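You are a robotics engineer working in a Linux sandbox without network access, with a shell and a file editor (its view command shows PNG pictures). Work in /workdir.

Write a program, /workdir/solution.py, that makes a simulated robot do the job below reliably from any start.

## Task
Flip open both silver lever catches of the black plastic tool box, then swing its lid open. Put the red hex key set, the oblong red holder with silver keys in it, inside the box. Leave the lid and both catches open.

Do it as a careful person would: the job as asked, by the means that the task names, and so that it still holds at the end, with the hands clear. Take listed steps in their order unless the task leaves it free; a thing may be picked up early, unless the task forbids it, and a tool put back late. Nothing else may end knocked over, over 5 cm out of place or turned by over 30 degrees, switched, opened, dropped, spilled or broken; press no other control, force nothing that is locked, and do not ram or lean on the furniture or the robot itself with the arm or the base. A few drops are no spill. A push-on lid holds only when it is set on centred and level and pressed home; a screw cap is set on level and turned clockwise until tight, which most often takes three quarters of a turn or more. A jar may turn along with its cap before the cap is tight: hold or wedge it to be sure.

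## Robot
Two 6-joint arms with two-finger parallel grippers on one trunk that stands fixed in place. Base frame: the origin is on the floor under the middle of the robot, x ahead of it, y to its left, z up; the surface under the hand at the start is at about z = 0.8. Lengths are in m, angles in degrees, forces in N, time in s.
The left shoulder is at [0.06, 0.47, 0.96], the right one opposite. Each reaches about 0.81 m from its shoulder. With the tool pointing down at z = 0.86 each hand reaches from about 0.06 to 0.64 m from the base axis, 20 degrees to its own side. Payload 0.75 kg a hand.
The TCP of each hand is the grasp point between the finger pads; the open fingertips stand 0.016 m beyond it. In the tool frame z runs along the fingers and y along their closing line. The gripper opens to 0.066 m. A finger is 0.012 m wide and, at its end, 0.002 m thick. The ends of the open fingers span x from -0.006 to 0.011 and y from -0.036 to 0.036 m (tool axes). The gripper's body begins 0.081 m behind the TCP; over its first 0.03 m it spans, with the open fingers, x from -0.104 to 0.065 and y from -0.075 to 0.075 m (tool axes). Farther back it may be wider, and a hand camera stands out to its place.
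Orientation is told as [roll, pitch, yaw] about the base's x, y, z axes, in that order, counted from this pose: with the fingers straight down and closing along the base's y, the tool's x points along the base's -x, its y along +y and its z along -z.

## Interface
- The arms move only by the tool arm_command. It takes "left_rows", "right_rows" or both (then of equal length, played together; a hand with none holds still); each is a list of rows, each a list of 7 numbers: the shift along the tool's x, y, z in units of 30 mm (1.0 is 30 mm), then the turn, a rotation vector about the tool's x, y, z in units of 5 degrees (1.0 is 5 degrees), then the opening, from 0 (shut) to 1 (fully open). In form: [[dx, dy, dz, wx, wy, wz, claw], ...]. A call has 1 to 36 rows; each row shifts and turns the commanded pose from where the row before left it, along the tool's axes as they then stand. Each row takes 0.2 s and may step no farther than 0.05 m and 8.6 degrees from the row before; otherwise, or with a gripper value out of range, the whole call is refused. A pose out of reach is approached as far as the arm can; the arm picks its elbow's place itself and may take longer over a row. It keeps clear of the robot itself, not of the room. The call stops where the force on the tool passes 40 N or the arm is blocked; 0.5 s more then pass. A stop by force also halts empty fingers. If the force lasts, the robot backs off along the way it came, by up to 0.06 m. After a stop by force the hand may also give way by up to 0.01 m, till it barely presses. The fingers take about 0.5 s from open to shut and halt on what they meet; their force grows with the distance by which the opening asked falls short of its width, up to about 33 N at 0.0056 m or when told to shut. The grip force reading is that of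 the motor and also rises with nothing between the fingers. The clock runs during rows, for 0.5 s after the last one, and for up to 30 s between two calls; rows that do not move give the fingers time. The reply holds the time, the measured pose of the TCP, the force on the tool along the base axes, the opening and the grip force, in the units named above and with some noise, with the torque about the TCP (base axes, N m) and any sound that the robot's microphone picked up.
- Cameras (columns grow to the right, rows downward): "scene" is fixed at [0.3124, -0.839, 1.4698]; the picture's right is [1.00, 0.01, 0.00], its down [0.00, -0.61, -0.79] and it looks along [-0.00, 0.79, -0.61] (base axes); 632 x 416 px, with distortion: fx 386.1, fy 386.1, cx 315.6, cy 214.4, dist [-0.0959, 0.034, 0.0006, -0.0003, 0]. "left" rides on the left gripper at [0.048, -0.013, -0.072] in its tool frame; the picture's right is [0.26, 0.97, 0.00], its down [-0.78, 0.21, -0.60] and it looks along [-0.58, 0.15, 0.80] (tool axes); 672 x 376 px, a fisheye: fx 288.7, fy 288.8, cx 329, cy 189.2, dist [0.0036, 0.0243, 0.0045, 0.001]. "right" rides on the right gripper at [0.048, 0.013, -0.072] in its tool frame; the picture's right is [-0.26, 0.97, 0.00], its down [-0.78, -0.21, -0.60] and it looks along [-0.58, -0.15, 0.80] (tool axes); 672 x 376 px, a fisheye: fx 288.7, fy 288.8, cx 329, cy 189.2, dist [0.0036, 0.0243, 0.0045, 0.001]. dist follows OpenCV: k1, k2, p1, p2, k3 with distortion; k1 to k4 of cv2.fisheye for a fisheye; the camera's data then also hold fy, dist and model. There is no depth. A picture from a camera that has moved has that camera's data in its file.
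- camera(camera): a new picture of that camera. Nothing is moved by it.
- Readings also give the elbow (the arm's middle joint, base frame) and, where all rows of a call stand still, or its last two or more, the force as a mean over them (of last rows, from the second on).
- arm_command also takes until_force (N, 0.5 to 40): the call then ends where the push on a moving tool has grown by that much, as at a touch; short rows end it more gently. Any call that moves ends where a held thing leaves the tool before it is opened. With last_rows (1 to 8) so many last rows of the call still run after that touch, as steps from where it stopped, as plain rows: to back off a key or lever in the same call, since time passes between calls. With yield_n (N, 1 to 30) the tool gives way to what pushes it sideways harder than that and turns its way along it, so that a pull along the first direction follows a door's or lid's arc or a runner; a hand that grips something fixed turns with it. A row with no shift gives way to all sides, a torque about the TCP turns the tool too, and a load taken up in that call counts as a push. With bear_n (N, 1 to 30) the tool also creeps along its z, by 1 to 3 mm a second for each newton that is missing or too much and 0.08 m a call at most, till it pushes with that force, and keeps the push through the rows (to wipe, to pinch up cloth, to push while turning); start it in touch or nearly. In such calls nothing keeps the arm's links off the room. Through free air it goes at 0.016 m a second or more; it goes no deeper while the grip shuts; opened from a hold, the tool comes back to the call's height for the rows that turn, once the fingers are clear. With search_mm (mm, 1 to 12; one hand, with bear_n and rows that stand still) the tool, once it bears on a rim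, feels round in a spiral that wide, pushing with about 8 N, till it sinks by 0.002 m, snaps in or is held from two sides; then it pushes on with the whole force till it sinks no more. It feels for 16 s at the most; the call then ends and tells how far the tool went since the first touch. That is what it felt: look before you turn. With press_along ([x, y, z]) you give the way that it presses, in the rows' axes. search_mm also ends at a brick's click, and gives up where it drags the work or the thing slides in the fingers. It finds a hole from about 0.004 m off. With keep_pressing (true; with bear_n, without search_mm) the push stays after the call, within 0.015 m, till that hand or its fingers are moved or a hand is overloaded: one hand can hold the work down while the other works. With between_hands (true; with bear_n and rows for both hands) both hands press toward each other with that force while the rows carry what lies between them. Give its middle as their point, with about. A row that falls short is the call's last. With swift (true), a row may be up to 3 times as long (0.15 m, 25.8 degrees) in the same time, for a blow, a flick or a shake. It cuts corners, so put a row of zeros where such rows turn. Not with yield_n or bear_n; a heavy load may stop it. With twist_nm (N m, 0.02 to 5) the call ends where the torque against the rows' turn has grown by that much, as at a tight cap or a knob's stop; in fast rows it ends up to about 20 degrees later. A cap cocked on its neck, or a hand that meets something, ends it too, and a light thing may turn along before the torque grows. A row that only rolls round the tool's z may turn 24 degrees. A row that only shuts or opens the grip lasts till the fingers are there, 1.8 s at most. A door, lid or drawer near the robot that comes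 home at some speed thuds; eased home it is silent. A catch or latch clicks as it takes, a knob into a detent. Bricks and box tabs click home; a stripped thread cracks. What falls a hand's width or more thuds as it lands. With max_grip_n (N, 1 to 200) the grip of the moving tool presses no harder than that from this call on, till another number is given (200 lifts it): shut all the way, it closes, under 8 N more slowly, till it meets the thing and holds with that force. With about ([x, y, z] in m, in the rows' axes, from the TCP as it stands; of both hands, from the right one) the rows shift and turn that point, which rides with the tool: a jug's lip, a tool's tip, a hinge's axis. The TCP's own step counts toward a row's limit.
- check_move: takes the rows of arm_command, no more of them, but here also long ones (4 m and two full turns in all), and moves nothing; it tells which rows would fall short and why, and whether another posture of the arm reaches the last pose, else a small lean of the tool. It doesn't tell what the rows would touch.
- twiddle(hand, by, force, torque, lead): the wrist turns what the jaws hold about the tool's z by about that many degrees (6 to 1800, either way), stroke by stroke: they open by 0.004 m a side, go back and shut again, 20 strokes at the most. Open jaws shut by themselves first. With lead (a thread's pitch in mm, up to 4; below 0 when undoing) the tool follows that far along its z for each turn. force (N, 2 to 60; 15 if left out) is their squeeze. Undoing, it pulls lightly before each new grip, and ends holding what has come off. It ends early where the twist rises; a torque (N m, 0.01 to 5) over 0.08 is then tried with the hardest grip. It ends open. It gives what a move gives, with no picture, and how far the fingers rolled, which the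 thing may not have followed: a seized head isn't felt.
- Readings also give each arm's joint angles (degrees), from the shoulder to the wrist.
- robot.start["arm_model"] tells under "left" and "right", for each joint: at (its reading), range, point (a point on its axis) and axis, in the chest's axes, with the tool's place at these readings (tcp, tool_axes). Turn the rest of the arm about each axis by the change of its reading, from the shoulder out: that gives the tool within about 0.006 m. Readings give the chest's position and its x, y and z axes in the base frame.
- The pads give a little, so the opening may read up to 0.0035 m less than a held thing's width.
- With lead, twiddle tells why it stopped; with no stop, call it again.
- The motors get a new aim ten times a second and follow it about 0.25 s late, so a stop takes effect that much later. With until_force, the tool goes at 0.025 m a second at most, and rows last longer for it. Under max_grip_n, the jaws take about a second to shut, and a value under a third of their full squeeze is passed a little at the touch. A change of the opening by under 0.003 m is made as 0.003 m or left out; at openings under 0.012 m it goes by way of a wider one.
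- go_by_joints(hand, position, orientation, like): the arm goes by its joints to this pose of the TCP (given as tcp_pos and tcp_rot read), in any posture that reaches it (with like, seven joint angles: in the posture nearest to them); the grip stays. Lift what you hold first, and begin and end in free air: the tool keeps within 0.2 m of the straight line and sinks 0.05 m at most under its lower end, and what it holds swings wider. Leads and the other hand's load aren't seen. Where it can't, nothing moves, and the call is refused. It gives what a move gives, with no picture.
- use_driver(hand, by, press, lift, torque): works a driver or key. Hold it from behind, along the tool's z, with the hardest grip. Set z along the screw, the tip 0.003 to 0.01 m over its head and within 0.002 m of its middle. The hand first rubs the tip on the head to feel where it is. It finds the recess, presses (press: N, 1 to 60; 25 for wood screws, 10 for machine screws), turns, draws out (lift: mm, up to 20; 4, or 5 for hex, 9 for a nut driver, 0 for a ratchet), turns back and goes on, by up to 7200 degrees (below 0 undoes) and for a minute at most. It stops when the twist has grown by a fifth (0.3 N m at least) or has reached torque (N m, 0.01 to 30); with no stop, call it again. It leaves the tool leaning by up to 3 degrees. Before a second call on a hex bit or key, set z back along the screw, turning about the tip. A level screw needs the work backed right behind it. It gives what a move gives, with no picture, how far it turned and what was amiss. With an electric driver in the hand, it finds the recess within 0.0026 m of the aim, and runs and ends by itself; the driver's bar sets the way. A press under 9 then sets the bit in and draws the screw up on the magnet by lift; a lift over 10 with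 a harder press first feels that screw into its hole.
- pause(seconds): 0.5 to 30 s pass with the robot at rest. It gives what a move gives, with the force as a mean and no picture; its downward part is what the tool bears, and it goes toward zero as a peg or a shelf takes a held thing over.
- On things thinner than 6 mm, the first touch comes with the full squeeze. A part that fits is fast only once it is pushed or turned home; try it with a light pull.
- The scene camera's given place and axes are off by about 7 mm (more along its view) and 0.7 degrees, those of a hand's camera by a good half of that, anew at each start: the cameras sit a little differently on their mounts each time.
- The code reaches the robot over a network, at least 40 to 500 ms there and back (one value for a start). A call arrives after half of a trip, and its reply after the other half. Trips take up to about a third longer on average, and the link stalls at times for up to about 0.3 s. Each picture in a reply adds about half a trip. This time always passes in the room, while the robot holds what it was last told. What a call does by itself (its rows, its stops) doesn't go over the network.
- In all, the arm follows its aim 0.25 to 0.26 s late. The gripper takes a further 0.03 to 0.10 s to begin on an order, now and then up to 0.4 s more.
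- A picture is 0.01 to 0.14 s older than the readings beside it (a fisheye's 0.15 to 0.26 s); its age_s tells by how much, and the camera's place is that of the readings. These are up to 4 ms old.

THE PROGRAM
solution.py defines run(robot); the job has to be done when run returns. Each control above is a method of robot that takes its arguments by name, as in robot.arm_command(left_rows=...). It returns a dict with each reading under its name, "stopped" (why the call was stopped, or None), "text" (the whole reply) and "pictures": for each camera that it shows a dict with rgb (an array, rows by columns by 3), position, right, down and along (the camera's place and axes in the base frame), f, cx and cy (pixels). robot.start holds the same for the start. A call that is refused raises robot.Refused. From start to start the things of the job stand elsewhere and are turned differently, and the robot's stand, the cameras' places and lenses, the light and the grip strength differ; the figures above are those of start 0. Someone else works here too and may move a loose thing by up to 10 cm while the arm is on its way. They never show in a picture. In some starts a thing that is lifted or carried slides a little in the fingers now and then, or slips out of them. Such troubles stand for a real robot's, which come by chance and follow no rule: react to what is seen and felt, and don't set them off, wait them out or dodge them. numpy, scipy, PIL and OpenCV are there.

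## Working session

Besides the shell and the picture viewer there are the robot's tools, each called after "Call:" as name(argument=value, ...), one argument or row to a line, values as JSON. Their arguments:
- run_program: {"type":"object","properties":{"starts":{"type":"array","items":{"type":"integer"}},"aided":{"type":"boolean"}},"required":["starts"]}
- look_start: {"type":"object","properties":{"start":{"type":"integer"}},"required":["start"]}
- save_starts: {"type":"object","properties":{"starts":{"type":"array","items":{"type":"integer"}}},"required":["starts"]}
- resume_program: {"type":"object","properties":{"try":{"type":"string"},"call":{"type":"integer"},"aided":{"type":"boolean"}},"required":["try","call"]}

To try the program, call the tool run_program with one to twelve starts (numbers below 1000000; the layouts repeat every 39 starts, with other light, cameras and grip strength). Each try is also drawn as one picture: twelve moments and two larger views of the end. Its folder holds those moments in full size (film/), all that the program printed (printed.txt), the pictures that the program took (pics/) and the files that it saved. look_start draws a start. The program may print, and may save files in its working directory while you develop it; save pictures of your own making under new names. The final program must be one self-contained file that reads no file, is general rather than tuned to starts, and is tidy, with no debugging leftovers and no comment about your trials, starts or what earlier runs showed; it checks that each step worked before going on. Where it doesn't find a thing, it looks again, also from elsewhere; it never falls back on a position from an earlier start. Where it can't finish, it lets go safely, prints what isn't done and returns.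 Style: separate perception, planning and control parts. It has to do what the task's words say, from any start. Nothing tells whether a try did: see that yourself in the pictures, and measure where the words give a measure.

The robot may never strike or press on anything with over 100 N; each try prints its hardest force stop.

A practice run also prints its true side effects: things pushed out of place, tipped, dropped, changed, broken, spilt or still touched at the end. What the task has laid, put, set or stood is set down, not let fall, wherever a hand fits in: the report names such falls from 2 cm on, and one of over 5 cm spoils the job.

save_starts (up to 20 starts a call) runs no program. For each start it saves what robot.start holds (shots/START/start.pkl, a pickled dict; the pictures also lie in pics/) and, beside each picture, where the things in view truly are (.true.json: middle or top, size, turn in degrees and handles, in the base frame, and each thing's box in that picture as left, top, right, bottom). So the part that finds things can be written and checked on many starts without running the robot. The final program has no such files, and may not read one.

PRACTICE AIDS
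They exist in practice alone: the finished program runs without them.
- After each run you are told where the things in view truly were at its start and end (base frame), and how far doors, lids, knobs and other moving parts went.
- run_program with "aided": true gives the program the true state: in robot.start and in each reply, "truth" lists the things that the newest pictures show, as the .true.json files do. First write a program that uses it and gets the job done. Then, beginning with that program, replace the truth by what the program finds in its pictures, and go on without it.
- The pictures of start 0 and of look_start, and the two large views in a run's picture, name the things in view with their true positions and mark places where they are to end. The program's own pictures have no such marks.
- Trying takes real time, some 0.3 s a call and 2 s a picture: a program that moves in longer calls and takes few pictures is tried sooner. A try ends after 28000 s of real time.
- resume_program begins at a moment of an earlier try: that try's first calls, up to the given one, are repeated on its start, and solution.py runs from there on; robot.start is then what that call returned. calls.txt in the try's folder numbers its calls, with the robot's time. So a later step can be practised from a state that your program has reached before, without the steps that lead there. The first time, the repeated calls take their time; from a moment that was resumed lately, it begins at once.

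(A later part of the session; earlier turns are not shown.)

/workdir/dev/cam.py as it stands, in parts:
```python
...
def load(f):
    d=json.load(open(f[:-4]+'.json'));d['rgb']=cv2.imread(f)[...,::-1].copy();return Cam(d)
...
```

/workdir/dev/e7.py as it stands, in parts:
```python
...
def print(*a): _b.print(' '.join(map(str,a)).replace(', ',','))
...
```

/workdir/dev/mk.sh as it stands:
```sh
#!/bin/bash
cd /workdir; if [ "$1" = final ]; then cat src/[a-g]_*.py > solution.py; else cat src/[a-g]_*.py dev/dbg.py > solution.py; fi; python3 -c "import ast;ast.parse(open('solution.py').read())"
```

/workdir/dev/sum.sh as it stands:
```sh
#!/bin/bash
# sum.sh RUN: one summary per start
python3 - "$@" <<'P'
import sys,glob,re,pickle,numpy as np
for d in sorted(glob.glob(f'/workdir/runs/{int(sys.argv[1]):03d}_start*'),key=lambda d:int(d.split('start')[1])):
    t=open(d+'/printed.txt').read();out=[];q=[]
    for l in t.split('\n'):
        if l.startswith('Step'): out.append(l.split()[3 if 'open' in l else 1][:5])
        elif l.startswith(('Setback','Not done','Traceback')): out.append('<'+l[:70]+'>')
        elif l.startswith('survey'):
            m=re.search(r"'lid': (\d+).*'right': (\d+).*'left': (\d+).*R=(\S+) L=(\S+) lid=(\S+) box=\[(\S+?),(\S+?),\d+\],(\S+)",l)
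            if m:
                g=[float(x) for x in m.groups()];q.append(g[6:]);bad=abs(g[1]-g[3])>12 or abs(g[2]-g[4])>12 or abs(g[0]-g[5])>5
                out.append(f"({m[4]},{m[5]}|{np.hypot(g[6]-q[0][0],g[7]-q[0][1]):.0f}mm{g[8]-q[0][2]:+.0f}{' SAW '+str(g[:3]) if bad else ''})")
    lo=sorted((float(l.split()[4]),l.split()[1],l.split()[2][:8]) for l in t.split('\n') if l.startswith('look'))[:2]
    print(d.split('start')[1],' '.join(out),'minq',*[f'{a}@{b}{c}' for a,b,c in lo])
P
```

```bash
cd /workdir && cat src/g_job.py dev/dbg.py
```

```text
# ======================================================================================
# Control: looking at the work
# ======================================================================================

class Lookout:
    """Keeps track of the box and the key set, and of the hands' errors on the way."""

    def __init__(self, rig):
        self.rig = rig
        self.angles = {"lid": 0, "right": 0, "left": 0}
        self.last_seen = None

    @property
    def box(self):
        return self.rig.estimate.box

    @property
    def model(self):
        return box_model(**self.angles)

    def calibrate(self, hand):
        """Measure, once, how the hand's camera sits, from its own open fingers seen against the bench."""
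        if hand.mount is not hand.given_mount:
            return
        views = [hand.first_view]
        for x, y, pitch in ((0.36, 0.36, 20), (0.40, 0.44, 25), (0.38, 0.30, 30)):
            hand.follow([rest_pose(hand.side), Pose(np.array([x, hand.side * y, 1.02]), tool_axes(pitch=pitch))], 1, rest=2)
            views.append(hand.view())
            fit = fit_mount(views, hand.given_mount)
            if fit.quality > 0.6:
                break
        if fit.quality > 0.4:
            hand.mount = fit.pose
        hand.follow([rest_pose(hand.side)])

    def _take_in(self, hand, fit):
        hand.locate(fit.pose)
        self.last_seen = self.box

    def check(self, hand, degrees, metres):
        """Look at the box from where the hand is; both are expected where they are thought to be, within these doubts."""
        fit = fit_box(hand.view(), self.model, self.box, hand.pose.p, degrees, metres)
        if fit.quality < 0.33:
            raise Setback("the box is not seen where it was")
        self._take_in(hand, fit)

    def _stations(self):
        """Places over which to look for the box: where it was, where the scene camera sees it, along the bench."""
        if self.last_seen is not None:
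            yield self.last_seen
        view = self.rig.view("scene")
        fit = search_box(view, self.model, 0.7)
        if fit.quality > 0.4:
            box = view.pose @ fit.pose.inverse()
            yield Pose.upright(*on_level(view.pose.p, box.p[None] - view.pose.p, BENCH_Z)[0], BENCH_Z, box.yaw)
        for x, y in ((0.45, -0.10), (0.42, 0.05), (0.48, -0.25)):
            yield Pose.upright(x, y, BENCH_Z, 0)

    def survey(self, hand):
        """Find the box and read the angles of its lid and catches."""
        for station in self._stations():
            hand.follow([station @ overview_pose(hand.side)], 1, rest=2)
            view = hand.view()
            lids = (0, LID_OPEN) if min(self.angles["right"], self.angles["left"]) > 0 else (0,)
            fits = {lid: search_box(view, box_model(**{**self.angles, "lid": lid}), 2.5, [station]) for lid in lids}
            lid = max(fits, key=lambda angle: fits[angle].merit)
            if fits[lid].quality > 0.38:
                self._take_in(hand, fits[lid])
                in_box = replace(view, pose=fits[lid].pose)
                self.angles = {"lid": lid, **{name: catch_angle(in_box, name) for name in CATCH_Y}}
                return
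        raise Setback("the box is not found")

    def keys_in_box(self, hand):
        hand.follow([self.box @ inside_view_pose()], 1, rest=2)
        self.check(hand, 2.0, 0.008)
        view = hand.view()
        keys = find_keys(replace(view, clear=view.clear * self._opening_in(view)), BENCH_Z + FLOOR_Z)
        return keys is not None

    def _opening_in(self, view):
        """1 where the view looks into the open box."""
        corners = [[s * HALF_DEPTH, t * HALF_LENGTH, RIM_Z] for s, t in ((-1, -1), (-1, 1), (1, 1), (1, -1))]
        rim = np.vstack([spaced(a, b, 20) for a, b in zip(corners, corners[1:] + corners[:1])])
        return cv2.fillPoly(np.zeros_like(view.clear), [np.int32(view.pixels(self.box(rim)))], 1)

    def search_keys(self, hand):
        for pose in search_poses():
            hand.follow([pose], 1, rest=2)
            keys = find_keys(hand.view(), BENCH_Z)
            if keys is not None:
                return keys.pose
        keys = find_keys(self.rig.view("scene"), BENCH_Z)
        if keys is None:
            raise Setback("the hex key set is not found")
        return keys.pose


# ======================================================================================
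# Control: the steps of the job
# ======================================================================================

class Job:
    """The steps. Each begins with both hands in free air and raises Setback where it goes wrong."""

    STEPS = {"right": "open the right catch", "left": "open the left catch",
             "lid": "open the lid", "keys": "put the hex key set in the box"}

    def __init__(self, robot):
        self.rig = Rig(robot)
        self.right, self.left = self.rig.hands["right"], self.rig.hands["left"]
        self.lookout = Lookout(self.rig)

    @property
    def box(self):
        return self.lookout.box

    def steps_left(self):
        """Look at the work; what is still to do is returned in its order."""
        for hand in (self.left, self.right):
            self.lookout.calibrate(hand)
        self.rig.estimate.box_known = False
        self.lookout.survey(self.right)
        angles = self.lookout.angles
        steps = [name for name in CATCH_Y if angles[name] < CATCH_OPEN - 15]
        if angles["lid"] < LID_OPEN:
            return steps + ["lid", "keys"]
        return steps if self.lookout.keys_in_box(self.right) else steps + ["keys"]

    def do(self, step):
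        if step in CATCH_Y:
            self.open_catch(step)
        elif step == "lid":
            self.open_lid()
        else:
            self.stow_keys()

    def open_catch(self, name):
        hand, holder = (self.right, self.left) if name == "right" else (self.left, self.right)
        if holder is self.left:
            self.right.follow([rest_pose(self.right.side)])
            self.lookout.survey(self.left)
        hand.change_posture(sideways_rest_pose(hand.side), WRIST_UP)
        self.hold_box(holder)
        hand.follow([self.box @ sideways_view_pose(name)], PRY_GAP / FULL_GAP, rest=2)
        self.lookout.check(hand, 2.5, 0.010)
        if self.lookout.angles[name] < 35:
            self.reach_behind_catch(hand, name)
            self.swing_catch(hand, name)
        else:
            hand.settle(self.box @ over_catch(name).shifted(0.035 * Z), 0.004)
        self.press_catch_home(hand, name)
        self.lookout.angles[name] = CATCH_OPEN

    def hold_box(self, hand):
        """Bear down on the lid, since the box is too light to stay put by itself."""
        press = press_pose(self.box, hand.side)
        down = -Z - 0.2 * unit(press.R[:, 2] * [1, 1, 0])
        hand.follow([press.shifted(0.09 * Z), press.shifted(0.03 * Z)], 0, rest=1)
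        hand.creep(press.shifted(0.002 * Z))
        hand.push(0.022 * down)
        hand.bear(0.008 * down, 26)
        if abs(hand.pose.p[2] - press.p[2]) > 0.018:
            raise Setback("the lid is not under the fingers")

    def reach_behind_catch(self, hand, name):
        mouth = pry_pose(name, depth=-0.010)
        hand.creep(self.box @ backed_off(mouth, 0.035).shifted(-0.010 * X), step=0.02, rest=2)
        self.lookout.check(hand, 1.2, 0.005)
        hand.creep(self.box @ mouth.shifted(-0.006 * X), rest=2)
        self.lookout.check(hand, 0.8, 0.003)
        hand.settle(self.box @ mouth, [0.0012, 0.003, 0.002])
        hand.creep(self.box @ pry_pose(name, depth=0.002), step=0.005)
        hand.creep(self.box @ pry_pose(name), step=0.005, rest=1)

    def swing_catch(self, hand, name):
        trail = (hand.target.p - hand.pose.p) * [0, 1, 1]
        hand.follow([(self.box @ pose).shifted(trail) for pose in pry_twist(name)], rest=1)
        if np.linalg.norm(hand.pose.change_to(hand.target)[:3]) > np.radians(20):
            raise Setback(f"the {name} catch does not give")
        hand.follow([self.box @ pose for pose in pry_swing(name)], step=0.004, rest=1)

    def press_catch_home(self, hand, name):
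        over = self.box @ over_catch(name)
        hand.follow([over.shifted(0.014 * Z)], step=0.008)
        hand.settle(over, [0.004, 0.006, 0.008], tries=3)
        hand.follow([Pose(np.r_[hand.target.p[:2], over.p[2] - 0.024], over.R)], step=0.006)
        hand.bear(-0.007 * Z, 19, lowest=over.p[2] - 0.022)
        hand.follow([over.shifted(0.032 * Z + 0.006 * X)], step=0.012)

    def open_lid(self):
        hand, under_lip = self.right, lid_hook(-3)
        hand.follow([self.box @ under_lip.shifted([-0.05, 0, 0.05])], 1, rest=2)
        self.lookout.check(hand, 2.0, 0.008)
        hand.settle(self.box @ under_lip.shifted([-0.025, 0, 0]), 0.004)
        self.lookout.check(hand, 1.5, 0.004)
        hand.set_gap(0.033)
        hand.settle(self.box @ under_lip, [0.002, 0.008, 0.003])
        for _ in range(6):
            if hand.pose.p[2] > (self.box @ lid_hook(2)).p[2]:
                break
            hand.push(0.008 * Z)
        for angle in np.arange(8, LID_OPEN - 6, 6):
            hand.creep(self.box @ lid_hook(angle), step=0.007)
        hand.follow([hand.pose.shifted(self.box.R @ [-0.08, 0, 0.02])])
        self.lookout.angles["lid"] = LID_OPEN

    def stow_keys(self):
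        hand = self.right
        grasp = self.pick_keys(hand)
        taken_at = hand.pose
        try:
            self.lay_keys_in_box(hand, grasp)
        except Setback:
            if hand.is_loaded:
                self.put_back(hand, taken_at)
            raise

    def pick_keys(self, hand):
        """Close in on the set, looking again at each height, and take it; the grasp is returned."""
        keys = self.lookout.search_keys(hand)
        rises = [0.13, 0.055]
        for _ in range(6):
            grasp = choose_grasp(keys, self.box, self.lookout.model)
            if rises[0] > 0.1:
                hand.follow([grasp.on(keys).shifted(rise * Z) for rise in (0.22, rises[0])], 1, rest=2)
            else:
                hand.creep(grasp.on(keys).shifted(rises[0] * Z), step=0.02, rest=2)
            sighting = find_keys(hand.view(), BENCH_Z)
            if sighting is None:
                raise Setback("the hex key set is not seen where it was")
            heading = keys.yaw + wrap(sighting.pose.yaw - keys.yaw, 180)
            far_off = np.linalg.norm(sighting.pose.p - keys.p) > 0.4 * rises[0] or abs(heading - keys.yaw) > 15
            keys = Pose.upright(*sighting.pose.p, heading)
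            rises = [0.13, 0.055] if far_off else rises[1:]
            if not rises:
                break
        else:
            raise Setback("the hex key set does not keep its place")
        goal = grasp.on(keys)
        hand.settle(goal.shifted(0.032 * Z), [0.004, 0.004, 0.008], tries=3)
        hand.settle(goal, [0.006, 0.006, 0.003], tries=2)
        hand.set_gap(0)
        if not 0.022 < hand.gap < 0.042:
            raise Setback("the hex key set is not between the fingers")
        return grasp

    def lay_keys_in_box(self, hand, grasp):
        beside, above = self.box @ grasp.beside_box(), grasp.inside_box(RIM_Z + 0.03)
        hand.follow([at_height(hand.pose, beside.p[2] + 0.016)], step=0.02)
        hand.follow([beside.shifted(0.012 * Z)], rest=2)
        self.lookout.check(hand, 2.0, 0.008)
        hand.follow([self.box @ above.shifted(0.010 * Z)], step=0.02, rest=2)
        self.lookout.check(hand, 1.5, 0.005)
        hand.settle(self.box @ grasp.inside_box(RIM_Z + 0.015), [0.004, 0.008, 0.008], tries=3)
        place = self.box @ grasp.inside_box()
        hand.creep(place.shifted(0.02 * Z))
        hand.creep(place.shifted(-0.004 * Z), step=0.007, rest=1)
        hand.bear(-0.006 * Z, 12, tries=3)
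        if hand.pose.p[2] > place.p[2] + 0.025:
            raise Setback("the hex key set does not reach the box's floor")
        hand.relax()
        hand.set_gap(hand.gap + 0.012)

    def put_back(self, hand, taken_at):
        height = BENCH_Z + RIM_Z + 0.08
        hand.follow([at_height(hand.pose, height), at_height(taken_at, height)])
        hand.creep(taken_at.shifted(0.03 * Z), step=0.02)
        hand.creep(taken_at.shifted(-0.005 * Z), step=0.007, rest=1)

    def withdraw(self):
        """Let go of everything and bring both hands to rest, a prying hand first."""
        for hand in sorted((self.right, self.left), key=lambda hand: not hand.wrist_is_up):
            rest = rest_pose(hand.side)
            if np.linalg.norm(hand.pose.p - rest.p) < 0.03:
                continue
            if hand.pose.p[2] < BENCH_Z + 0.18:
                hand.relax()
                if hand.is_loaded:
                    hand.set_gap(min(hand.gap + 0.012, FULL_GAP))
                clear = backed_off(hand.pose, 0.045)
                hand.follow([clear, at_height(clear, max(clear.p[2], BENCH_Z + 0.21))], step=0.015)
            if hand.wrist_is_up:
                hand.follow([sideways_rest_pose(hand.side)])
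                hand.change_posture(rest, WRIST_DOWN)
            hand.follow([rest], 1)


def run(robot):
    job = Job(robot)
    steps, tries = list(Job.STEPS), collections.Counter()
    for _ in range(16):
        try:
            job.withdraw()
            steps = job.steps_left()
            if not steps or tries[steps[0]] == 4:
                break
            tries[steps[0]] += 1
            print("Step:", Job.STEPS[steps[0]])
            job.do(steps[0])
        except Setback as setback:
            print("Setback:", setback)
    for _ in range(3):
        try:
            job.withdraw()
            break
        except Setback as setback:
            print("Setback:", setback)
    print("Not done: " + "; ".join(Job.STEPS[step] for step in steps) if steps else "The job is done.")


import pickle as _pk, builtins as _b, atexit as _ae
import traceback as _tb
_CMD=[];_LOG=[];_T={}
def _p(*a): _b.print(' '.join(map(str,a)).replace(', ',','))
def _rpy(R): return Rotation.from_matrix(R@np.diag([-1.,1,-1])).as_euler('xyz',degrees=True).round().astype(int).tolist()
def mm(v): return (np.asarray(v)*1000).round().astype(int).tolist()
def _note(r):
    for x in r.get('truth',[]) or []:
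        if ('size' in x and 'centre' in x) or 'now' in x: _T[x['name']]=x
def state():
    T=_T;s=''
    for k,n in(('right tool box catch','R'),('left tool box catch','L'),('tool box lid','lid')):
        if k in T: s+=f" {n}={T[k]['now']:.0f}"
    for k,n in(('tool box','box'),('hex key set','hex')):
        if k in T: s+=f" {n}={mm(T[k]['centre'])},{T[k]['yaw']:.0f}"
    return s
_cmd=Rig.move
def _command(self,control,**a):
    h=a.get('hand') or('right' if 'right_rows' in a else 'left');aim=self.hands[h].aim
    try: _cmd(self,control,**a)
    finally:
        r=self.readings;_note(r);_CMD.append(dict(hand=h,aim=(aim.p,aim.R),r={k:v for k,v in r.items() if k not in('pictures','truth','text','arm_model')},truth=dict(_T),by=[f.name for f in _tb.extract_stack()[-7:-1]]))
        extra=[l for l in r['text'].split('\n') if not l.startswith(('chest','time','stopped','stops so')) and not any(k in l.split(':')[0] for k in('tcp_','_force','mean force','torque','finger_','joint','elbow'))]
        _p(f" [{r['time']} {h[0]}{len(a.get(h+'_rows',[]))}] p={mm(_LK[0].box.inverse()(self.hands[h].pose(FINGERTIP+(SIDE[h]*PRY_GAP/2*Y if self.hands[h].wrist_is_up else 0))))} lag={mm(aim.p-r[h+'_tcp_pos'])} F={np.round(r[h+'_contact_force']).astype(int).tolist()} g={r[h+'_finger_gap']*1000:.1f}"+state(),*['!!'+e[:130] for e in extra],*([np.round(r[h+'_joint angles']).astype(int).tolist()] if 'hand' in a else []))
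Rig.move=_command
def _view(self,camera):
    r=self.robot.camera(camera=camera);_note(r);v=View.of(r['pictures'][camera]);self.last=r['pictures'][camera];return v
Rig.view=_view
_hv=Hand.view
import sys as _sys
def _hview(self):
    v=_hv(self);f=_sys._getframe(1);lk=_LK[0]
    _LOG.append(dict(pic={k:x for k,x in self.rig.last.items()},hand=self.name,pose=(self.pose.p,self.pose.R),read=(self.reading.p,self.reading.R),mount=(self.mount.p,self.mount.R),given=(self.given_mount.p,self.given_mount.R),gap=self.gap,truth=dict(_T),box=(lk.box.p,lk.box.R),q=self._read('joint angles'),angles=dict(lk.angles),
        by=f.f_code.co_name,step=f.f_back.f_code.co_name,doubt=(f.f_locals.get('degrees'),f.f_locals.get('metres')),time=self.rig.readings['time']))
    return v
Hand.view=_hview
_LK=[None];_li=Lookout.__init__
def _linit(self,rig): _li(self,rig);_LK[0]=self;_note(rig.robot.start)
Lookout.__init__=_linit
_ti=Lookout._take_in
def _take(self,hand,fit):
    was=self.box.inverse()@hand.pose;_ti(self,hand,fit);ch=was.change_to(self.box.inverse()@hand.pose)
    _p('look',len(_LOG)-1,_LOG[-1]['step'],hand.name[0],round(fit.quality,2),round(fit.support),'box',mm(self.box.p[:2]),round(self.box.yaw,1),'moved',mm(ch[3:]),np.degrees(ch[:3]).round(1).tolist(),'local',mm(hand.local_error[3:]),np.degrees(hand.local_error[:3]).round().astype(int).tolist())
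Lookout._take_in=_take
_sv=Lookout.survey
def _survey(self,hand):
    v=_sv(self,hand);_p('survey',self.angles,'true',state());return v
Lookout.survey=_survey
_fm=fit_mount
def fit_mount(v,n):
    f=_fm(v,n);_p('mount',mm(f.pose.p-n.p),round(f.quality,2));return f
_fk=find_keys
def find_keys(v,fl):
    k=_fk(v,fl);_p('keys',len(_LOG)-1,k and(mm(k.pose.p),round(k.pose.yaw),round(k.misfit*1000,1),round(k.share_seen,2)));return k
_cg=choose_grasp
def choose_grasp(*a):
    g=_cg(*a);_p(g);return g
_run=run
def run(robot):
    try: _run(robot)
    finally:
        for e in _LOG: e['pic']['rgb']=cv2.imencode('.png',np.asarray(e['pic']['rgb']))[1]
        _pk.dump(_LOG,open('looks.pkl','wb'));_pk.dump((_CMD,robot.start['arm_model']),open('cmds.pkl','wb'));_b.print(' '*3000)
```

```bash
cd /workdir && ls shots | wc -l && ls shots/1 && python3 - <<'P'
import json,glob
for s in range(39):
    fs=glob.glob(f'shots/{s}/*scene*.true.json')+glob.glob(f'shots/{s}/pics/*scene*.true.json')
    if not fs: print(s,'none');continue
    t=json.load(open(fs[0]))
    if isinstance(t,dict): t=t.get('things',t.get('truth',t))
    d={x['name']:x for x in t if 'centre' in x and 'size' in x}
    b=d.get('tool box');h=d.get('hex key set')
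    print(s,b and ([round(v,3) for v in b['centre'][:2]],round(b['yaw'])),h and ([round(v,3) for v in h['centre'][:2]],round(h['yaw'])))
P
```

```text
39
pics
start.pkl
0 ([0.45, -0.05], -90) ([0.427, -0.404], 84)
1 ([0.45, -0.05], -90) ([0.446, -0.425], 24)
2 ([0.4, -0.05], -90) ([0.387, -0.392], -79)
3 ([0.45, -0.05], -90) ([0.316, -0.371], -67)
4 ([0.4, -0.05], -90) ([0.379, -0.465], 4)
5 ([0.45, -0.05], -90) ([0.396, -0.413], -120)
6 ([0.4, -0.05], -90) ([0.341, -0.462], -28)
7 ([0.45, -0.05], -90) ([0.479, -0.425], -142)
8 ([0.45, -0.05], -90) ([0.328, -0.38], -113)
9 ([0.4, -0.05], -90) ([0.426, -0.399], 15)
10 ([0.4, -0.05], -90) ([0.393, -0.383], -150)
11 ([0.5, -0.05], -90) ([0.446, -0.301], 94)
12 ([0.4, -0.1], -90) ([0.279, -0.375], -119)
13 ([0.4, -0.05], -90) ([0.358, -0.331], -97)
14 ([0.4, -0.05], -90) ([0.382, -0.299], -90)
15 ([0.45, -0.05], -90) ([0.496, -0.355], -105)
16 ([0.5, -0.05], -90) ([0.528, -0.314], -21)
17 ([0.5, -0.05], -90) ([0.549, -0.346], -50)
18 ([0.45, -0.05], -90) ([0.442, -0.289], 66)
19 ([0.4, -0.05], -90) ([0.391, -0.353], -59)
20 ([0.4, -0.1], -90) ([0.284, -0.393], 143)
21 ([0.45, -0.05], -90) ([0.404, -0.456], 65)
22 ([0.4, -0.05], -90) ([0.281, -0.314], -141)
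23 ([0.45, -0.05], -90) ([0.474, -0.454], 134)
24 ([0.5, -0.05], -90) ([0.546, -0.458], 135)
25 ([0.4, -0.05], -90) ([0.423, -0.283], 132)
26 ([0.45, -0.05], -90) ([0.465, -0.292], 169)
27 ([0.4, -0.05], -90) ([0.285, -0.316], -32)
28 ([0.45, -0.05], -90) ([0.403, -0.47], -33)
29 ([0.4, -0.1], -90) ([0.433, -0.483], 13)
30 ([0.4, -0.1], -90) ([0.323, -0.342], 164)
31 ([0.4, -0.05], -90) ([0.318, -0.376], -38)
32 ([0.4, -0.05], -90) ([0.405, -0.416], -97)
33 ([0.5, -0.05], -90) ([0.531, -0.399], 167)
34 ([0.45, -0.05], -90) ([0.333, -0.35], 104)
35 ([0.45, -0.05], -90) ([0.468, -0.332], 101)
36 ([0.45, -0.05], -90) ([0.451, -0.358], -173)
37 ([0.5, -0.05], -90) ([0.456, -0.399], 76)
38 ([0.45, -0.05], -90) ([0.478, -0.426], 83)
```

```bash
cd /workdir && dev/mk.sh
```

```text
(no output)
```

Call:
run_program(
  starts=[11,16,24,12,25,30],
  aided=true,
)

```text
start 11: the program ran to its end; ended at 233 s after 163 calls; force stops 0; side effects: none; picture: runs/023_start11/film.png
truly, at the start (base frame, m): left tool box catch middle [0.428, 0.045, 0.865], turned to 0.0 degrees (shut 0.0, open 80.0); right tool box catch middle [0.428, -0.145, 0.865], turned to 0.0 degrees (shut 0.0, open 80.0); tool box lid middle [0.498, -0.05, 0.9], turned to -0.0 degrees (shut 0.0, open 105.0); hex key set middle [0.446, -0.301, 0.814], turned 94.0 degrees; tool box middle [0.5, -0.05, 0.837], turned -90.0 degrees; spoke middle [0.598, 0.044, 0.802], turned 176.0 degrees
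truly, at the end (base frame, m): left tool box catch middle [0.417, 0.047, 0.84], turned to 80.0 degrees (shut 0.0, open 80.0); right tool box catch middle [0.416, -0.143, 0.84], turned to 80.0 degrees (shut 0.0, open 80.0); tool box lid middle [0.618, -0.048, 0.926], turned to 105.0 degrees (shut 0.0, open 105.0); hex key set middle [0.512, -0.119, 0.818], turned 89.0 degrees; tool box top [0.508, -0.048, 0.804], turned -90.0 degrees; tool box middle [0.508, -0.048, 0.837], turned -90.0 degrees; spoke nipple middle [0.633, -0.262, 0.803], turned 31.0 degrees; spoke middle [0.612, 0.034, 0.802], turned 4.0 degrees; spoke middle [0.598, 0.044, 0.802], turned 176.0 degrees; spoke middle [0.639, 0.018, 0.802], turned 4.0 degrees; spoke nipple middle [0.619, -0.307, 0.803], turned -105.0 degrees; spoke middle [0.626, 0.035, 0.802], turned 177.0 degrees; spoke nipple middle [0.69, -0.263, 0.803], turned -95.0 degrees; spoke middle [0.667, 0.029, 0.802], turned 4.0 degrees; spoke middle [0.654, 0.047, 0.802], turned 5.0 degrees; spoke middle [0.681, 0.036, 0.802], turned 177.0 degrees
truly, parts that move: left tool box catch turns from 0 (shut) to 80 (open) degrees: 0 at the start, 0 to 80 on the way, 80 at the end; right tool box catch turns from 0 (shut) to 80 (open) degrees: 0 at the start, 0 to 80 on the way, 80 at the end; tool box lid turns from 0 (shut) to 105 (open) degrees: -0 at the start, -0 to 105 on the way, 105 at the end; kitchen scale tare button slides from 0 (shut) to 2 (open) mm: -0 at the start, -0 to -0 on the way, -0 at the end

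start 16: the program ran to its end; ended at 263 s after 166 calls; force stops 0; side effects: none; picture: runs/023_start16/film.png
truly, at the start (base frame, m): left tool box catch middle [0.428, 0.045, 0.865], turned to 0.0 degrees (shut 0.0, open 80.0); right tool box catch middle [0.428, -0.145, 0.865], turned to 0.0 degrees (shut 0.0, open 80.0); tool box lid middle [0.498, -0.05, 0.9], turned to -0.0 degrees (shut 0.0, open 105.0); hex key set middle [0.528, -0.314, 0.814], turned -21.0 degrees; tool box middle [0.5, -0.05, 0.837], turned -90.0 degrees; spoke middle [0.598, 0.044, 0.802], turned 176.0 degrees; spoke middle [0.612, 0.034, 0.802], turned 4.0 degrees
truly, at the end (base frame, m): left tool box catch middle [0.416, 0.048, 0.84], turned to 80.0 degrees (shut 0.0, open 80.0); right tool box catch middle [0.417, -0.142, 0.84], turned to 80.0 degrees (shut 0.0, open 80.0); tool box lid middle [0.618, -0.046, 0.926], turned to 105.0 degrees (shut 0.0, open 105.0); hex key set middle [0.512, -0.125, 0.818], turned 89.0 degrees; tool box top [0.508, -0.047, 0.804], turned -90.0 degrees; tool box middle [0.507, -0.047, 0.837], turned -90.0 degrees; spoke nipple middle [0.633, -0.261, 0.803], turned 31.0 degrees; spoke middle [0.612, 0.034, 0.802], turned 4.0 degrees; spoke middle [0.598, 0.044, 0.802], turned 176.0 degrees; spoke middle [0.639, 0.018, 0.802], turned 4.0 degrees; spoke nipple middle [0.619, -0.307, 0.803], turned -105.0 degrees; spoke middle [0.626, 0.035, 0.802], turned 177.0 degrees; spoke nipple middle [0.69, -0.263, 0.803], turned -95.0 degrees; spoke middle [0.667, 0.029, 0.802], turned 4.0 degrees; spoke middle [0.654, 0.047, 0.802], turned 5.0 degrees; spoke middle [0.681, 0.036, 0.802], turned 177.0 degrees
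truly, parts that move: left tool box catch turns from 0 (shut) to 80 (open) degrees: 0 at the start, 0 to 80 on the way, 80 at the end; right tool box catch turns from 0 (shut) to 80 (open) degrees: 0 at the start, 0 to 80 on the way, 80 at the end; tool box lid turns from 0 (shut) to 105 (open) degrees: -0 at the start, -0 to 105 on the way, 105 at the end; kitchen scale tare button slides from 0 (shut) to 2 (open) mm: -0 at the start, -0 to -0 on the way, -0 at the end

start 24: the program ran to its end; ended at 263 s after 171 calls; force stops 0; side effects: none; picture: runs/023_start24/film.png
truly, at the start (base frame, m): left tool box catch middle [0.428, 0.045, 0.865], turned to 0.0 degrees (shut 0.0, open 80.0); right tool box catch middle [0.428, -0.145, 0.865], turned to 0.0 degrees (shut 0.0, open 80.0); tool box lid middle [0.498, -0.05, 0.9], turned to -0.0 degrees (shut 0.0, open 105.0); hex key set middle [0.546, -0.458, 0.814], turned 135.0 degrees; tool box middle [0.5, -0.05, 0.837], turned -90.0 degrees; spoke middle [0.598, 0.044, 0.802], turned 176.0 degrees; spoke middle [0.612, 0.034, 0.802], turned 4.0 degrees
truly, at the end (base frame, m): left tool box catch middle [0.417, 0.05, 0.84], turned to 80.0 degrees (shut 0.0, open 80.0); right tool box catch middle [0.415, -0.14, 0.84], turned to 80.0 degrees (shut 0.0, open 80.0); tool box lid middle [0.618, -0.047, 0.926], turned to 105.0 degrees (shut 0.0, open 105.0); hex key set middle [0.509, -0.119, 0.818], turned 88.0 degrees; tool box top [0.508, -0.046, 0.804], turned -91.0 degrees; tool box middle [0.507, -0.046, 0.837], turned -91.0 degrees; spoke nipple middle [0.633, -0.262, 0.803], turned 31.0 degrees; spoke middle [0.612, 0.034, 0.802], turned 4.0 degrees; spoke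 middle [0.598, 0.044, 0.802], turned 176.0 degrees; spoke middle [0.639, 0.018, 0.802], turned 4.0 degrees; spoke middle [0.626, 0.035, 0.802], turned 177.0 degrees; spoke nipple middle [0.619, -0.307, 0.803], turned -105.0 degrees; spoke middle [0.667, 0.029, 0.802], turned 4.0 degrees; spoke middle [0.654, 0.047, 0.802], turned 5.0 degrees; spoke middle [0.681, 0.036, 0.802], turned 177.0 degrees; spoke middle [0.695, 0.028, 0.802], turned 177.0 degrees
truly, parts that move: left tool box catch turns from 0 (shut) to 80 (open) degrees: 0 at the start, 0 to 80 on the way, 80 at the end; right tool box catch turns from 0 (shut) to 80 (open) degrees: 0 at the start, 0 to 80 on the way, 80 at the end; tool box lid turns from 0 (shut) to 105 (open) degrees: -0 at the start, -0 to 105 on the way, 105 at the end; kitchen scale tare button slides from 0 (shut) to 2 (open) mm: -0 at the start, -0 to -0 on the way, -0 at the end

start 12: the program ran to its end; ended at 269 s after 156 calls; force stops 0; side effects: none; picture: runs/023_start12/film.png
truly, at the start (base frame, m): left tool box catch middle [0.328, -0.005, 0.865], turned to 0.0 degrees (shut 0.0, open 80.0); right tool box catch middle [0.328, -0.195, 0.865], turned to 0.0 degrees (shut 0.0, open 80.0); tool box lid middle [0.398, -0.1, 0.9], turned to -0.0 degrees (shut 0.0, open 105.0); hex key set middle [0.279, -0.375, 0.814], turned -119.0 degrees; tool box middle [0.4, -0.1, 0.837], turned -90.0 degrees; shop rag middle [0.575, 0.402, 0.801], its own corners [[0.471, 0.444, 0.801], [0.472, 0.444, 0.803], [0.671, 0.453, 0.802], [0.67, 0.455, 0.801]], 52% lying open
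truly, at the end (base frame, m): left tool box catch middle [0.318, 0.003, 0.84], turned to 80.0 degrees (shut 0.0, open 80.0); right tool box catch middle [0.317, -0.187, 0.84], turned to 80.0 degrees (shut 0.0, open 80.0); tool box lid middle [0.519, -0.094, 0.926], turned to 105.0 degrees (shut 0.0, open 105.0); hex key set middle [0.412, -0.164, 0.818], turned -90.0 degrees; tool box top [0.409, -0.093, 0.804], turned -90.0 degrees; tool box middle [0.409, -0.093, 0.837], turned -90.0 degrees; shop rag middle [0.575, 0.402, 0.801], its own corners [[0.471, 0.444, 0.801], [0.472, 0.444, 0.803], [0.671, 0.453, 0.802], [0.67, 0.455, 0.801]], 52% lying open
truly, parts that move: left tool box catch turns from 0 (shut) to 80 (open) degrees: 0 at the start, 0 to 80 on the way, 80 at the end; right tool box catch turns from 0 (shut) to 80 (open) degrees: 0 at the start, 0 to 80 on the way, 80 at the end; tool box lid turns from 0 (shut) to 105 (open) degrees: -0 at the start, -0 to 105 on the way, 105 at the end; kitchen scale tare button slides from 0 (shut) to 2 (open) mm: -0 at the start, -0 to -0 on the way, -0 at the end

start 25: the program ran to its end; ended at 223 s after 137 calls; force stops 0; side effects: none; picture: runs/023_start25/film.png
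truly, at the start (base frame, m): left tool box catch middle [0.328, 0.045, 0.865], turned to 0.0 degrees (shut 0.0, open 80.0); right tool box catch middle [0.328, -0.145, 0.865], turned to 0.0 degrees (shut 0.0, open 80.0); tool box lid middle [0.398, -0.05, 0.9], turned to -0.0 degrees (shut 0.0, open 105.0); hex key set middle [0.423, -0.283, 0.814], turned 132.0 degrees; shop rag middle [0.575, 0.452, 0.801], its own corners [[0.471, 0.494, 0.801], [0.472, 0.494, 0.803], [0.671, 0.503, 0.802], [0.67, 0.505, 0.801]], 52% lying open; tool box middle [0.4, -0.05, 0.837], turned -90.0 degrees; bottle cap middle [0.76, 0.38, 0.888], turned -90.0 degrees; spoke key middle [0.583, -0.532, 0.804], turned 30.0 degrees; rim tape middle [0.73, 0.51, 0.816], turned -90.0 degrees
truly, at the end (base frame, m): left tool box catch middle [0.318, 0.049, 0.84], turned to 80.0 degrees (shut 0.0, open 80.0); right tool box catch middle [0.318, -0.141, 0.84], turned to 80.0 degrees (shut 0.0, open 80.0); tool box lid middle [0.52, -0.045, 0.926], turned to 105.0 degrees (shut 0.0, open 105.0); hex key set middle [0.41, -0.118, 0.818], turned 90.0 degrees; tool box top [0.41, -0.045, 0.804], turned -90.0 degrees; tool box middle [0.409, -0.045, 0.837], turned -90.0 degrees; shop rag middle [0.575, 0.452, 0.801], its own corners [[0.471, 0.494, 0.801], [0.472, 0.494, 0.803], [0.671, 0.503, 0.802], [0.67, 0.505, 0.801]], 52% lying open; spoke middle [0.498, 0.044, 0.802], turned 176.0 degrees; spoke key middle [0.583, -0.532, 0.804], turned 30.0 degrees; spoke middle [0.512, 0.034, 0.802], turned 4.0 degrees; kitchen scale tare button middle [0.395, -0.724, 0.879], slid to -0.0 (shut 0.0, open 0.002)
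truly, parts that move: left tool box catch turns from 0 (shut) to 80 (open) degrees: 0 at the start, 0 to 80 on the way, 80 at the end; right tool box catch turns from 0 (shut) to 80 (open) degrees: 0 at the start, 0 to 80 on the way, 80 at the end; tool box lid turns from 0 (shut) to 105 (open) degrees: -0 at the start, -0 to 105 on the way, 105 at the end; kitchen scale tare button slides from 0 (shut) to 2 (open) mm: -0 at the start, -0 to -0 on the way, -0 at the end

start 30: the program ran to its end; ended at 323 s after 190 calls; force stops 0; side effects: none; picture: runs/023_start30/film.png
truly, at the start (base frame, m): left tool box catch middle [0.328, -0.005, 0.865], turned to 0.0 degrees (shut 0.0, open 80.0); right tool box catch middle [0.328, -0.195, 0.865], turned to 0.0 degrees (shut 0.0, open 80.0); tool box lid middle [0.398, -0.1, 0.9], turned to -0.0 degrees (shut 0.0, open 105.0); hex key set middle [0.323, -0.342, 0.814], turned 164.0 degrees; tool box middle [0.4, -0.1, 0.837], turned -90.0 degrees; shop rag middle [0.575, 0.402, 0.801], its own corners [[0.471, 0.444, 0.801], [0.472, 0.444, 0.803], [0.671, 0.453, 0.802], [0.67, 0.455, 0.801]], 52% lying open; rim tape middle [0.73, 0.46, 0.816], turned -90.0 degrees; bottle cap middle [0.76, 0.33, 0.888], turned -90.0 degrees
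truly, at the end (base frame, m): left tool box catch middle [0.316, 0.007, 0.84], turned to 80.0 degrees (shut 0.0, open 80.0); right tool box catch middle [0.311, -0.183, 0.84], turned to 80.0 degrees (shut 0.0, open 80.0); tool box lid middle [0.515, -0.093, 0.926], turned to 105.0 degrees (shut 0.0, open 105.0); hex key set middle [0.402, -0.168, 0.818], turned -93.0 degrees; tool box top [0.405, -0.09, 0.804], turned -91.0 degrees; tool box middle [0.405, -0.09, 0.837], turned -91.0 degrees; shop rag middle [0.575, 0.402, 0.801], its own corners [[0.471, 0.444, 0.801], [0.472, 0.444, 0.803], [0.671, 0.453, 0.802], [0.67, 0.455, 0.801]], 52% lying open
truly, parts that move: left tool box catch turns from 0 (shut) to 80 (open) degrees: 0 at the start, 0 to 80 on the way, 80 at the end; right tool box catch turns from 0 (shut) to 80 (open) degrees: 0 at the start, 0 to 80 on the way, 80 at the end; tool box lid turns from 0 (shut) to 105 (open) degrees: -0 at the start, -0 to 105 on the way, 105 at the end; kitchen scale tare button slides from 0 (shut) to 2 (open) mm: -0 at the start, -0 to -0 on the way, -0 at the end
```

```bash
cd /workdir && dev/sum.sh 23; cat dev/log.sh; grep -v '^ \[' runs/023_start30/printed.txt | cut -c1-220
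```

```text
11 (0,0|0mm+0) right (0,0|0mm+0) (80,0|4mm+0) left (80,80|5mm+0) lid (80,80|8mm+0) put <Setback: a pose is out of reach> <Setback: a pose is out of reach> <Setback: a pose is out of reach> <Setback: a pose is out of reach> <Setback: a pose is out of reach> <Setback: a pose is out of reach> <Setback: a pose is out of reach> <Setback: a pose is out of reach> <Setback: a pose is out of reach> <Setback: a pose is out of reach> <Setback: a pose is out of reach> <Setback: a pose is out of reach> <Setback: a pose is out of reach> <Setback: a pose is out of reach> <Setback: a pose is out of reach> <Not done: put the hex key set in the box> minq 0.47@4open_cat 0.48@6reach_be
12 (0,0|0mm+0) right (0,0|0mm+0) (80,0|3mm-1) left (80,80|9mm-1) lid (80,80|11mm+0) put <Setback: stopped in row 5 (right hand): the held thing left the tool; > (80,80|11mm+0) put (80,80|11mm+0) minq 0.45@6reach_be 0.46@4open_cat
16 (0,0|0mm+0) right (0,0|0mm+0) (80,0|3mm+0) left (80,80|4mm+0) lid (80,80|8mm+0) put <Setback: a pose is out of reach> <Setback: a pose is out of reach> <Setback: a pose is out of reach> <Setback: a pose is out of reach> <Setback: a pose is out of reach> <Setback: a pose is out of reach> <Setback: a pose is out of reach> <Setback: a pose is out of reach> <Setback: a pose is out of reach> <Setback: a pose is out of reach> <Setback: a pose is out of reach> <Setback: a pose is out of reach> <Setback: a pose is out of reach> <Setback: a pose is out of reach> <Setback: a pose is out of reach> <Not done: put the hex key set in the box> minq 0.43@6reach_be 0.44@4open_cat
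24 (0,0|0mm+0) right (0,0|0mm+0) <Setback: it found no way there; nothing moved> (0,0|0mm+0) right (0,0|0mm+0) (80,0|4mm+0) left (80,80|4mm-1) lid (80,80|8mm-1) put <Setback: a pose is out of reach> <Setback: a pose is out of reach> <Setback: a pose is out of reach> <Setback: a pose is out of reach> <Setback: a pose is out of reach> <Setback: a pose is out of reach> <Setback: a pose is out of reach> <Setback: a pose is out of reach> <Setback: a pose is out of reach> <Setback: a pose is out of reach> <Setback: a pose is out of reach> <Setback: a pose is out of reach> <Setback: a pose is out of reach> <Setback: a pose is out of reach> <Not done: put the hex key set in the box> minq 0.47@8reach_be 0.48@6open_cat
25 (0,0|0mm+0) right (0,0|0mm+0) (80,0|4mm+0) left (80,80|7mm+0) lid (80,80|10mm+0) put (80,80|10mm+0) minq 0.41@6reach_be 0.44@4open_cat
30 (0,0|0mm+0) right (0,0|0mm+0) (80,0|6mm-1) left (80,80|9mm-1) lid (80,80|11mm-1) put <Setback: stopped in row 7 (right hand): the held thing left the tool; > (80,80|11mm-1) put <Setback: stopped in row 7 (right hand): the held thing left the tool; > (80,80|11mm-1) put <Setback: stopped in row 4 (right hand): the held thing left the tool; > (80,80|11mm-1) put (80,80|11mm-1) minq 0.43@6reach_be 0.45@4open_cat
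#!/bin/bash
# log.sh RUN [from] [to]: the printed log without unchanged truth
python3 - "$@" <<'P'
import sys,glob,re
r,s=(sys.argv[1]+'.*').split('.')[:2];f=glob.glob(f'/workdir/runs/{int(r):03d}_start{s}/printed.txt')[0]
lo=float(sys.argv[2]) if len(sys.argv)>2 else 0;hi=float(sys.argv[3]) if len(sys.argv)>3 else 1e9
last={};t=0
for l in open(f):
    l=l.rstrip()
    if not l: continue
    m=re.match(r' \[([\d.]+)',l)
    if m:
        t=float(m[1]);out=[]
        for w in l.split(' '):
            k=w.split('=')[0]
            if k in('R','L','lid','box','hex','g'):
                kk=k+(l.split(' ')[2][0] if k=='g' else '');w=w.replace('=-0','=0') if k in('R','L','lid') else w
                if last.get(kk)==w: continue
                last[kk]=w
            out.append(w)
        l=' '.join(out)
    if lo<=t<=hi: print(l[:230])
P
mount [-1,2,1] 0.85
mount [-1,-3,3] 0.89
look 2 _survey r 0.72 224 box [408,-111] -1.3 moved [-400,103,3] [-2.1,-2.1,2.5] local [0,0,1] [0,0,0]
survey {'lid': 0,'right': 0,'left': 0} true  R=0 L=0 lid=-0 box=[400,-100,837],-90 hex=[323,-342,814],164
Step: open the right catch
look 3 _survey l 0.72 219 box [404,-102] -0.7 moved [9,-10,5] [0.7,-0.7,-0.4] local [1,-3,2] [1,0,0]
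survey {'lid': 0,'right': 0,'left': 0} true  R=0 L=0 lid=-0 box=[400,-100,837],-90 hex=[323,-342,814],164
look 4 open_catch r 0.45 170 box [406,-100] 0.3 moved [-9,4,0] [0.5,-0.2,-0.2] local [-1,2,0] [0,0,0]
look 5 reach_behind_catch r 0.49 117 box [406,-100] 0.3 moved [0,-1,0] [0.2,0.1,0.3] local [-1,0,0] [0,0,0]
look 6 reach_behind_catch r 0.43 89 box [406,-100] 0.3 moved [0,-1,0] [0.1,-0.3,0.2] local [-1,0,-1] [0,0,0]
look 7 _survey r 0.68 208 box [406,-96] -0.0 moved [1,-6,2] [-1.2,-0.1,0.3] local [0,0,2] [-1,0,0]
survey {'lid': 0,'right': 80,'left': 0} true  R=80 L=0 lid=-0 box=[400,-94,837],-91 hex=[323,-342,814],164
Step: open the left catch
look 8 open_catch l 0.54 187 box [409,-95] -0.9 moved [-8,-6,-1] [0.1,-0.7,0.7] local [-1,-2,-1] [0,0,0]
look 9 reach_behind_catch l 0.5 143 box [409,-94] -0.9 moved [2,-1,0] [-0.2,0.7,-0.1] local [0,-2,-1] [0,0,0]
look 10 reach_behind_catch l 0.53 125 box [409,-93] -0.8 moved [0,-1,0] [-0.1,0.3,-0.1] local [0,-2,-1] [0,0,0]
look 11 _survey r 0.61 191 box [411,-95] -0.8 moved [-2,1,-1] [-0.3,-0.1,0.1] local [0,0,1] [-1,0,0]
survey {'lid': 0,'right': 80,'left': 80} true  R=80 L=80 lid=-0 box=[403,-92,837],-91 hex=[323,-342,814],164
Step: open the lid
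look 12 open_lid r 0.59 121 box [411,-93] -0.4 moved [0,-2,-3] [0.3,-0.9,-0.5] local [0,-1,-2] [0,-1,0]
look 13 open_lid r 0.58 121 box [411,-92] -0.5 moved [1,-2,0] [0.2,0.2,0.4] local [0,-1,-1] [0,-1,0]
look 14 _survey r 0.62 207 box [414,-91] -1.1 moved [-3,-1,2] [-0.2,0.2,0.6] local [0,0,0] [0,0,0]
survey {'lid': 105.0,'right': 80,'left': 80} true  R=80 L=80 lid=105 box=[405,-90,837],-91 hex=[323,-342,814],164
look 15 keys_in_box r 0.57 170 box [417,-92] -0.9 moved [-4,2,6] [0.7,-1.5,-0.2] local [-2,1,5] [0,-1,0]
keys 16 None
Step: put the hex key set in the box
keys 17 ([332,-347,800],163,0.8,1.0)
Grasp(half_turns=1,tilt=0,lean=0,offset=0)
keys 18 ([332,-347,800],164,2.6,0.5)
Grasp(half_turns=1,tilt=0,lean=0,offset=0)
keys 19 ([329,-346,800],164,2.1,0.75)
Setback: stopped in row 7 (right hand): the held thing left the tool; the commanded pose is now the measured one
look 20 _survey r 0.62 209 box [415,-91] -0.9 moved [3,-2,-5] [-0.8,1.4,0.1] local [0,0,0] [0,0,0]
survey {'lid': 105.0,'right': 80,'left': 80} true  R=80 L=80 lid=105 box=[405,-90,837],-91 hex=[319,-348,814],163
look 21 keys_in_box r 0.57 173 box [417,-92] -0.8 moved [-4,2,5] [0.9,-1.5,-0.1] local [-2,1,4] [0,-1,0]
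keys 22 None
Step: put the hex key set in the box
keys 23 ([329,-353,800],163,0.8,1.0)
Grasp(half_turns=1,tilt=0,lean=0,offset=0)
keys 24 ([328,-352,800],163,2.3,0.5)
Grasp(half_turns=1,tilt=0,lean=0,offset=0)
keys 25 ([326,-352,800],164,2.4,0.5)
Setback: stopped in row 7 (right hand): the held thing left the tool; the commanded pose is now the measured one
look 26 _survey r 0.64 212 box [415,-91] -0.9 moved [4,-3,-5] [-1.0,1.3,0.1] local [0,0,-1] [0,0,0]
survey {'lid': 105.0,'right': 80,'left': 80} true  R=80 L=80 lid=105 box=[405,-90,837],-91 hex=[290,-394,814],147
look 27 keys_in_box r 0.57 174 box [416,-92] -0.9 moved [-3,3,6] [0.9,-1.2,-0.1] local [-1,1,4] [0,-1,0]
keys 28 None
Step: put the hex key set in the box
keys 29 ([298,-399,800],146,0.8,1.0)
Grasp(half_turns=1,tilt=0,lean=0,offset=0)
keys 30 ([297,-400,800],147,2.3,0.5)
Grasp(half_turns=1,tilt=0,lean=0,offset=0)
keys 31 ([295,-399,800],147,2.5,0.54)
Setback: stopped in row 4 (right hand): the held thing left the tool; the commanded pose is now the measured one
look 32 _survey r 0.63 212 box [415,-92] -0.9 moved [3,-3,-5] [-0.9,1.1,0.1] local [0,0,-1] [0,0,0]
survey {'lid': 105.0,'right': 80,'left': 80} true  R=80 L=80 lid=105 box=[405,-90,837],-91 hex=[272,-433,814],149
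look 33 keys_in_box r 0.58 178 box [416,-93] -0.9 moved [-3,3,5] [0.8,-1.3,-0.1] local [-2,1,3] [0,-1,0]
keys 34 None
Step: put the hex key set in the box
keys 35 ([280,-440,800],148,0.8,1.0)
Grasp(half_turns=1,tilt=0,lean=0,offset=0)
keys 36 ([278,-441,800],149,1.8,0.75)
Grasp(half_turns=1,tilt=0,lean=0,offset=0)
keys 37 ([276,-439,800],151,2.4,0.5)
look 38 lay_keys_in_box r 0.55 60 box [415,-93] -1.4 moved [9,-1,2] [-0.2,1.0,0.2] local [3,0,4] [0,0,0]
look 39 lay_keys_in_box r 0.6 61 box [413,-94] -1.4 moved [1,1,-1] [-0.6,0.3,0.4] local [3,1,3] [-1,0,0]
look 40 _survey r 0.62 208 box [414,-92] -1.0 moved [-5,-2,-6] [-0.2,0.0,-0.5] local [0,0,-2] [-1,0,0]
survey {'lid': 105.0,'right': 80,'left': 80} true  R=80 L=80 lid=105 box=[405,-90,837],-91 hex=[402,-168,818],-93
look 41 keys_in_box r 0.58 173 box [416,-93] -1.0 moved [-3,2,5] [1.0,-1.4,-0.2] local [-1,1,2] [0,-1,0]
keys 42 ([412,-170,804],87,1.5,1.0)
The job is done.
                                                                                                                                                                                                                            
```

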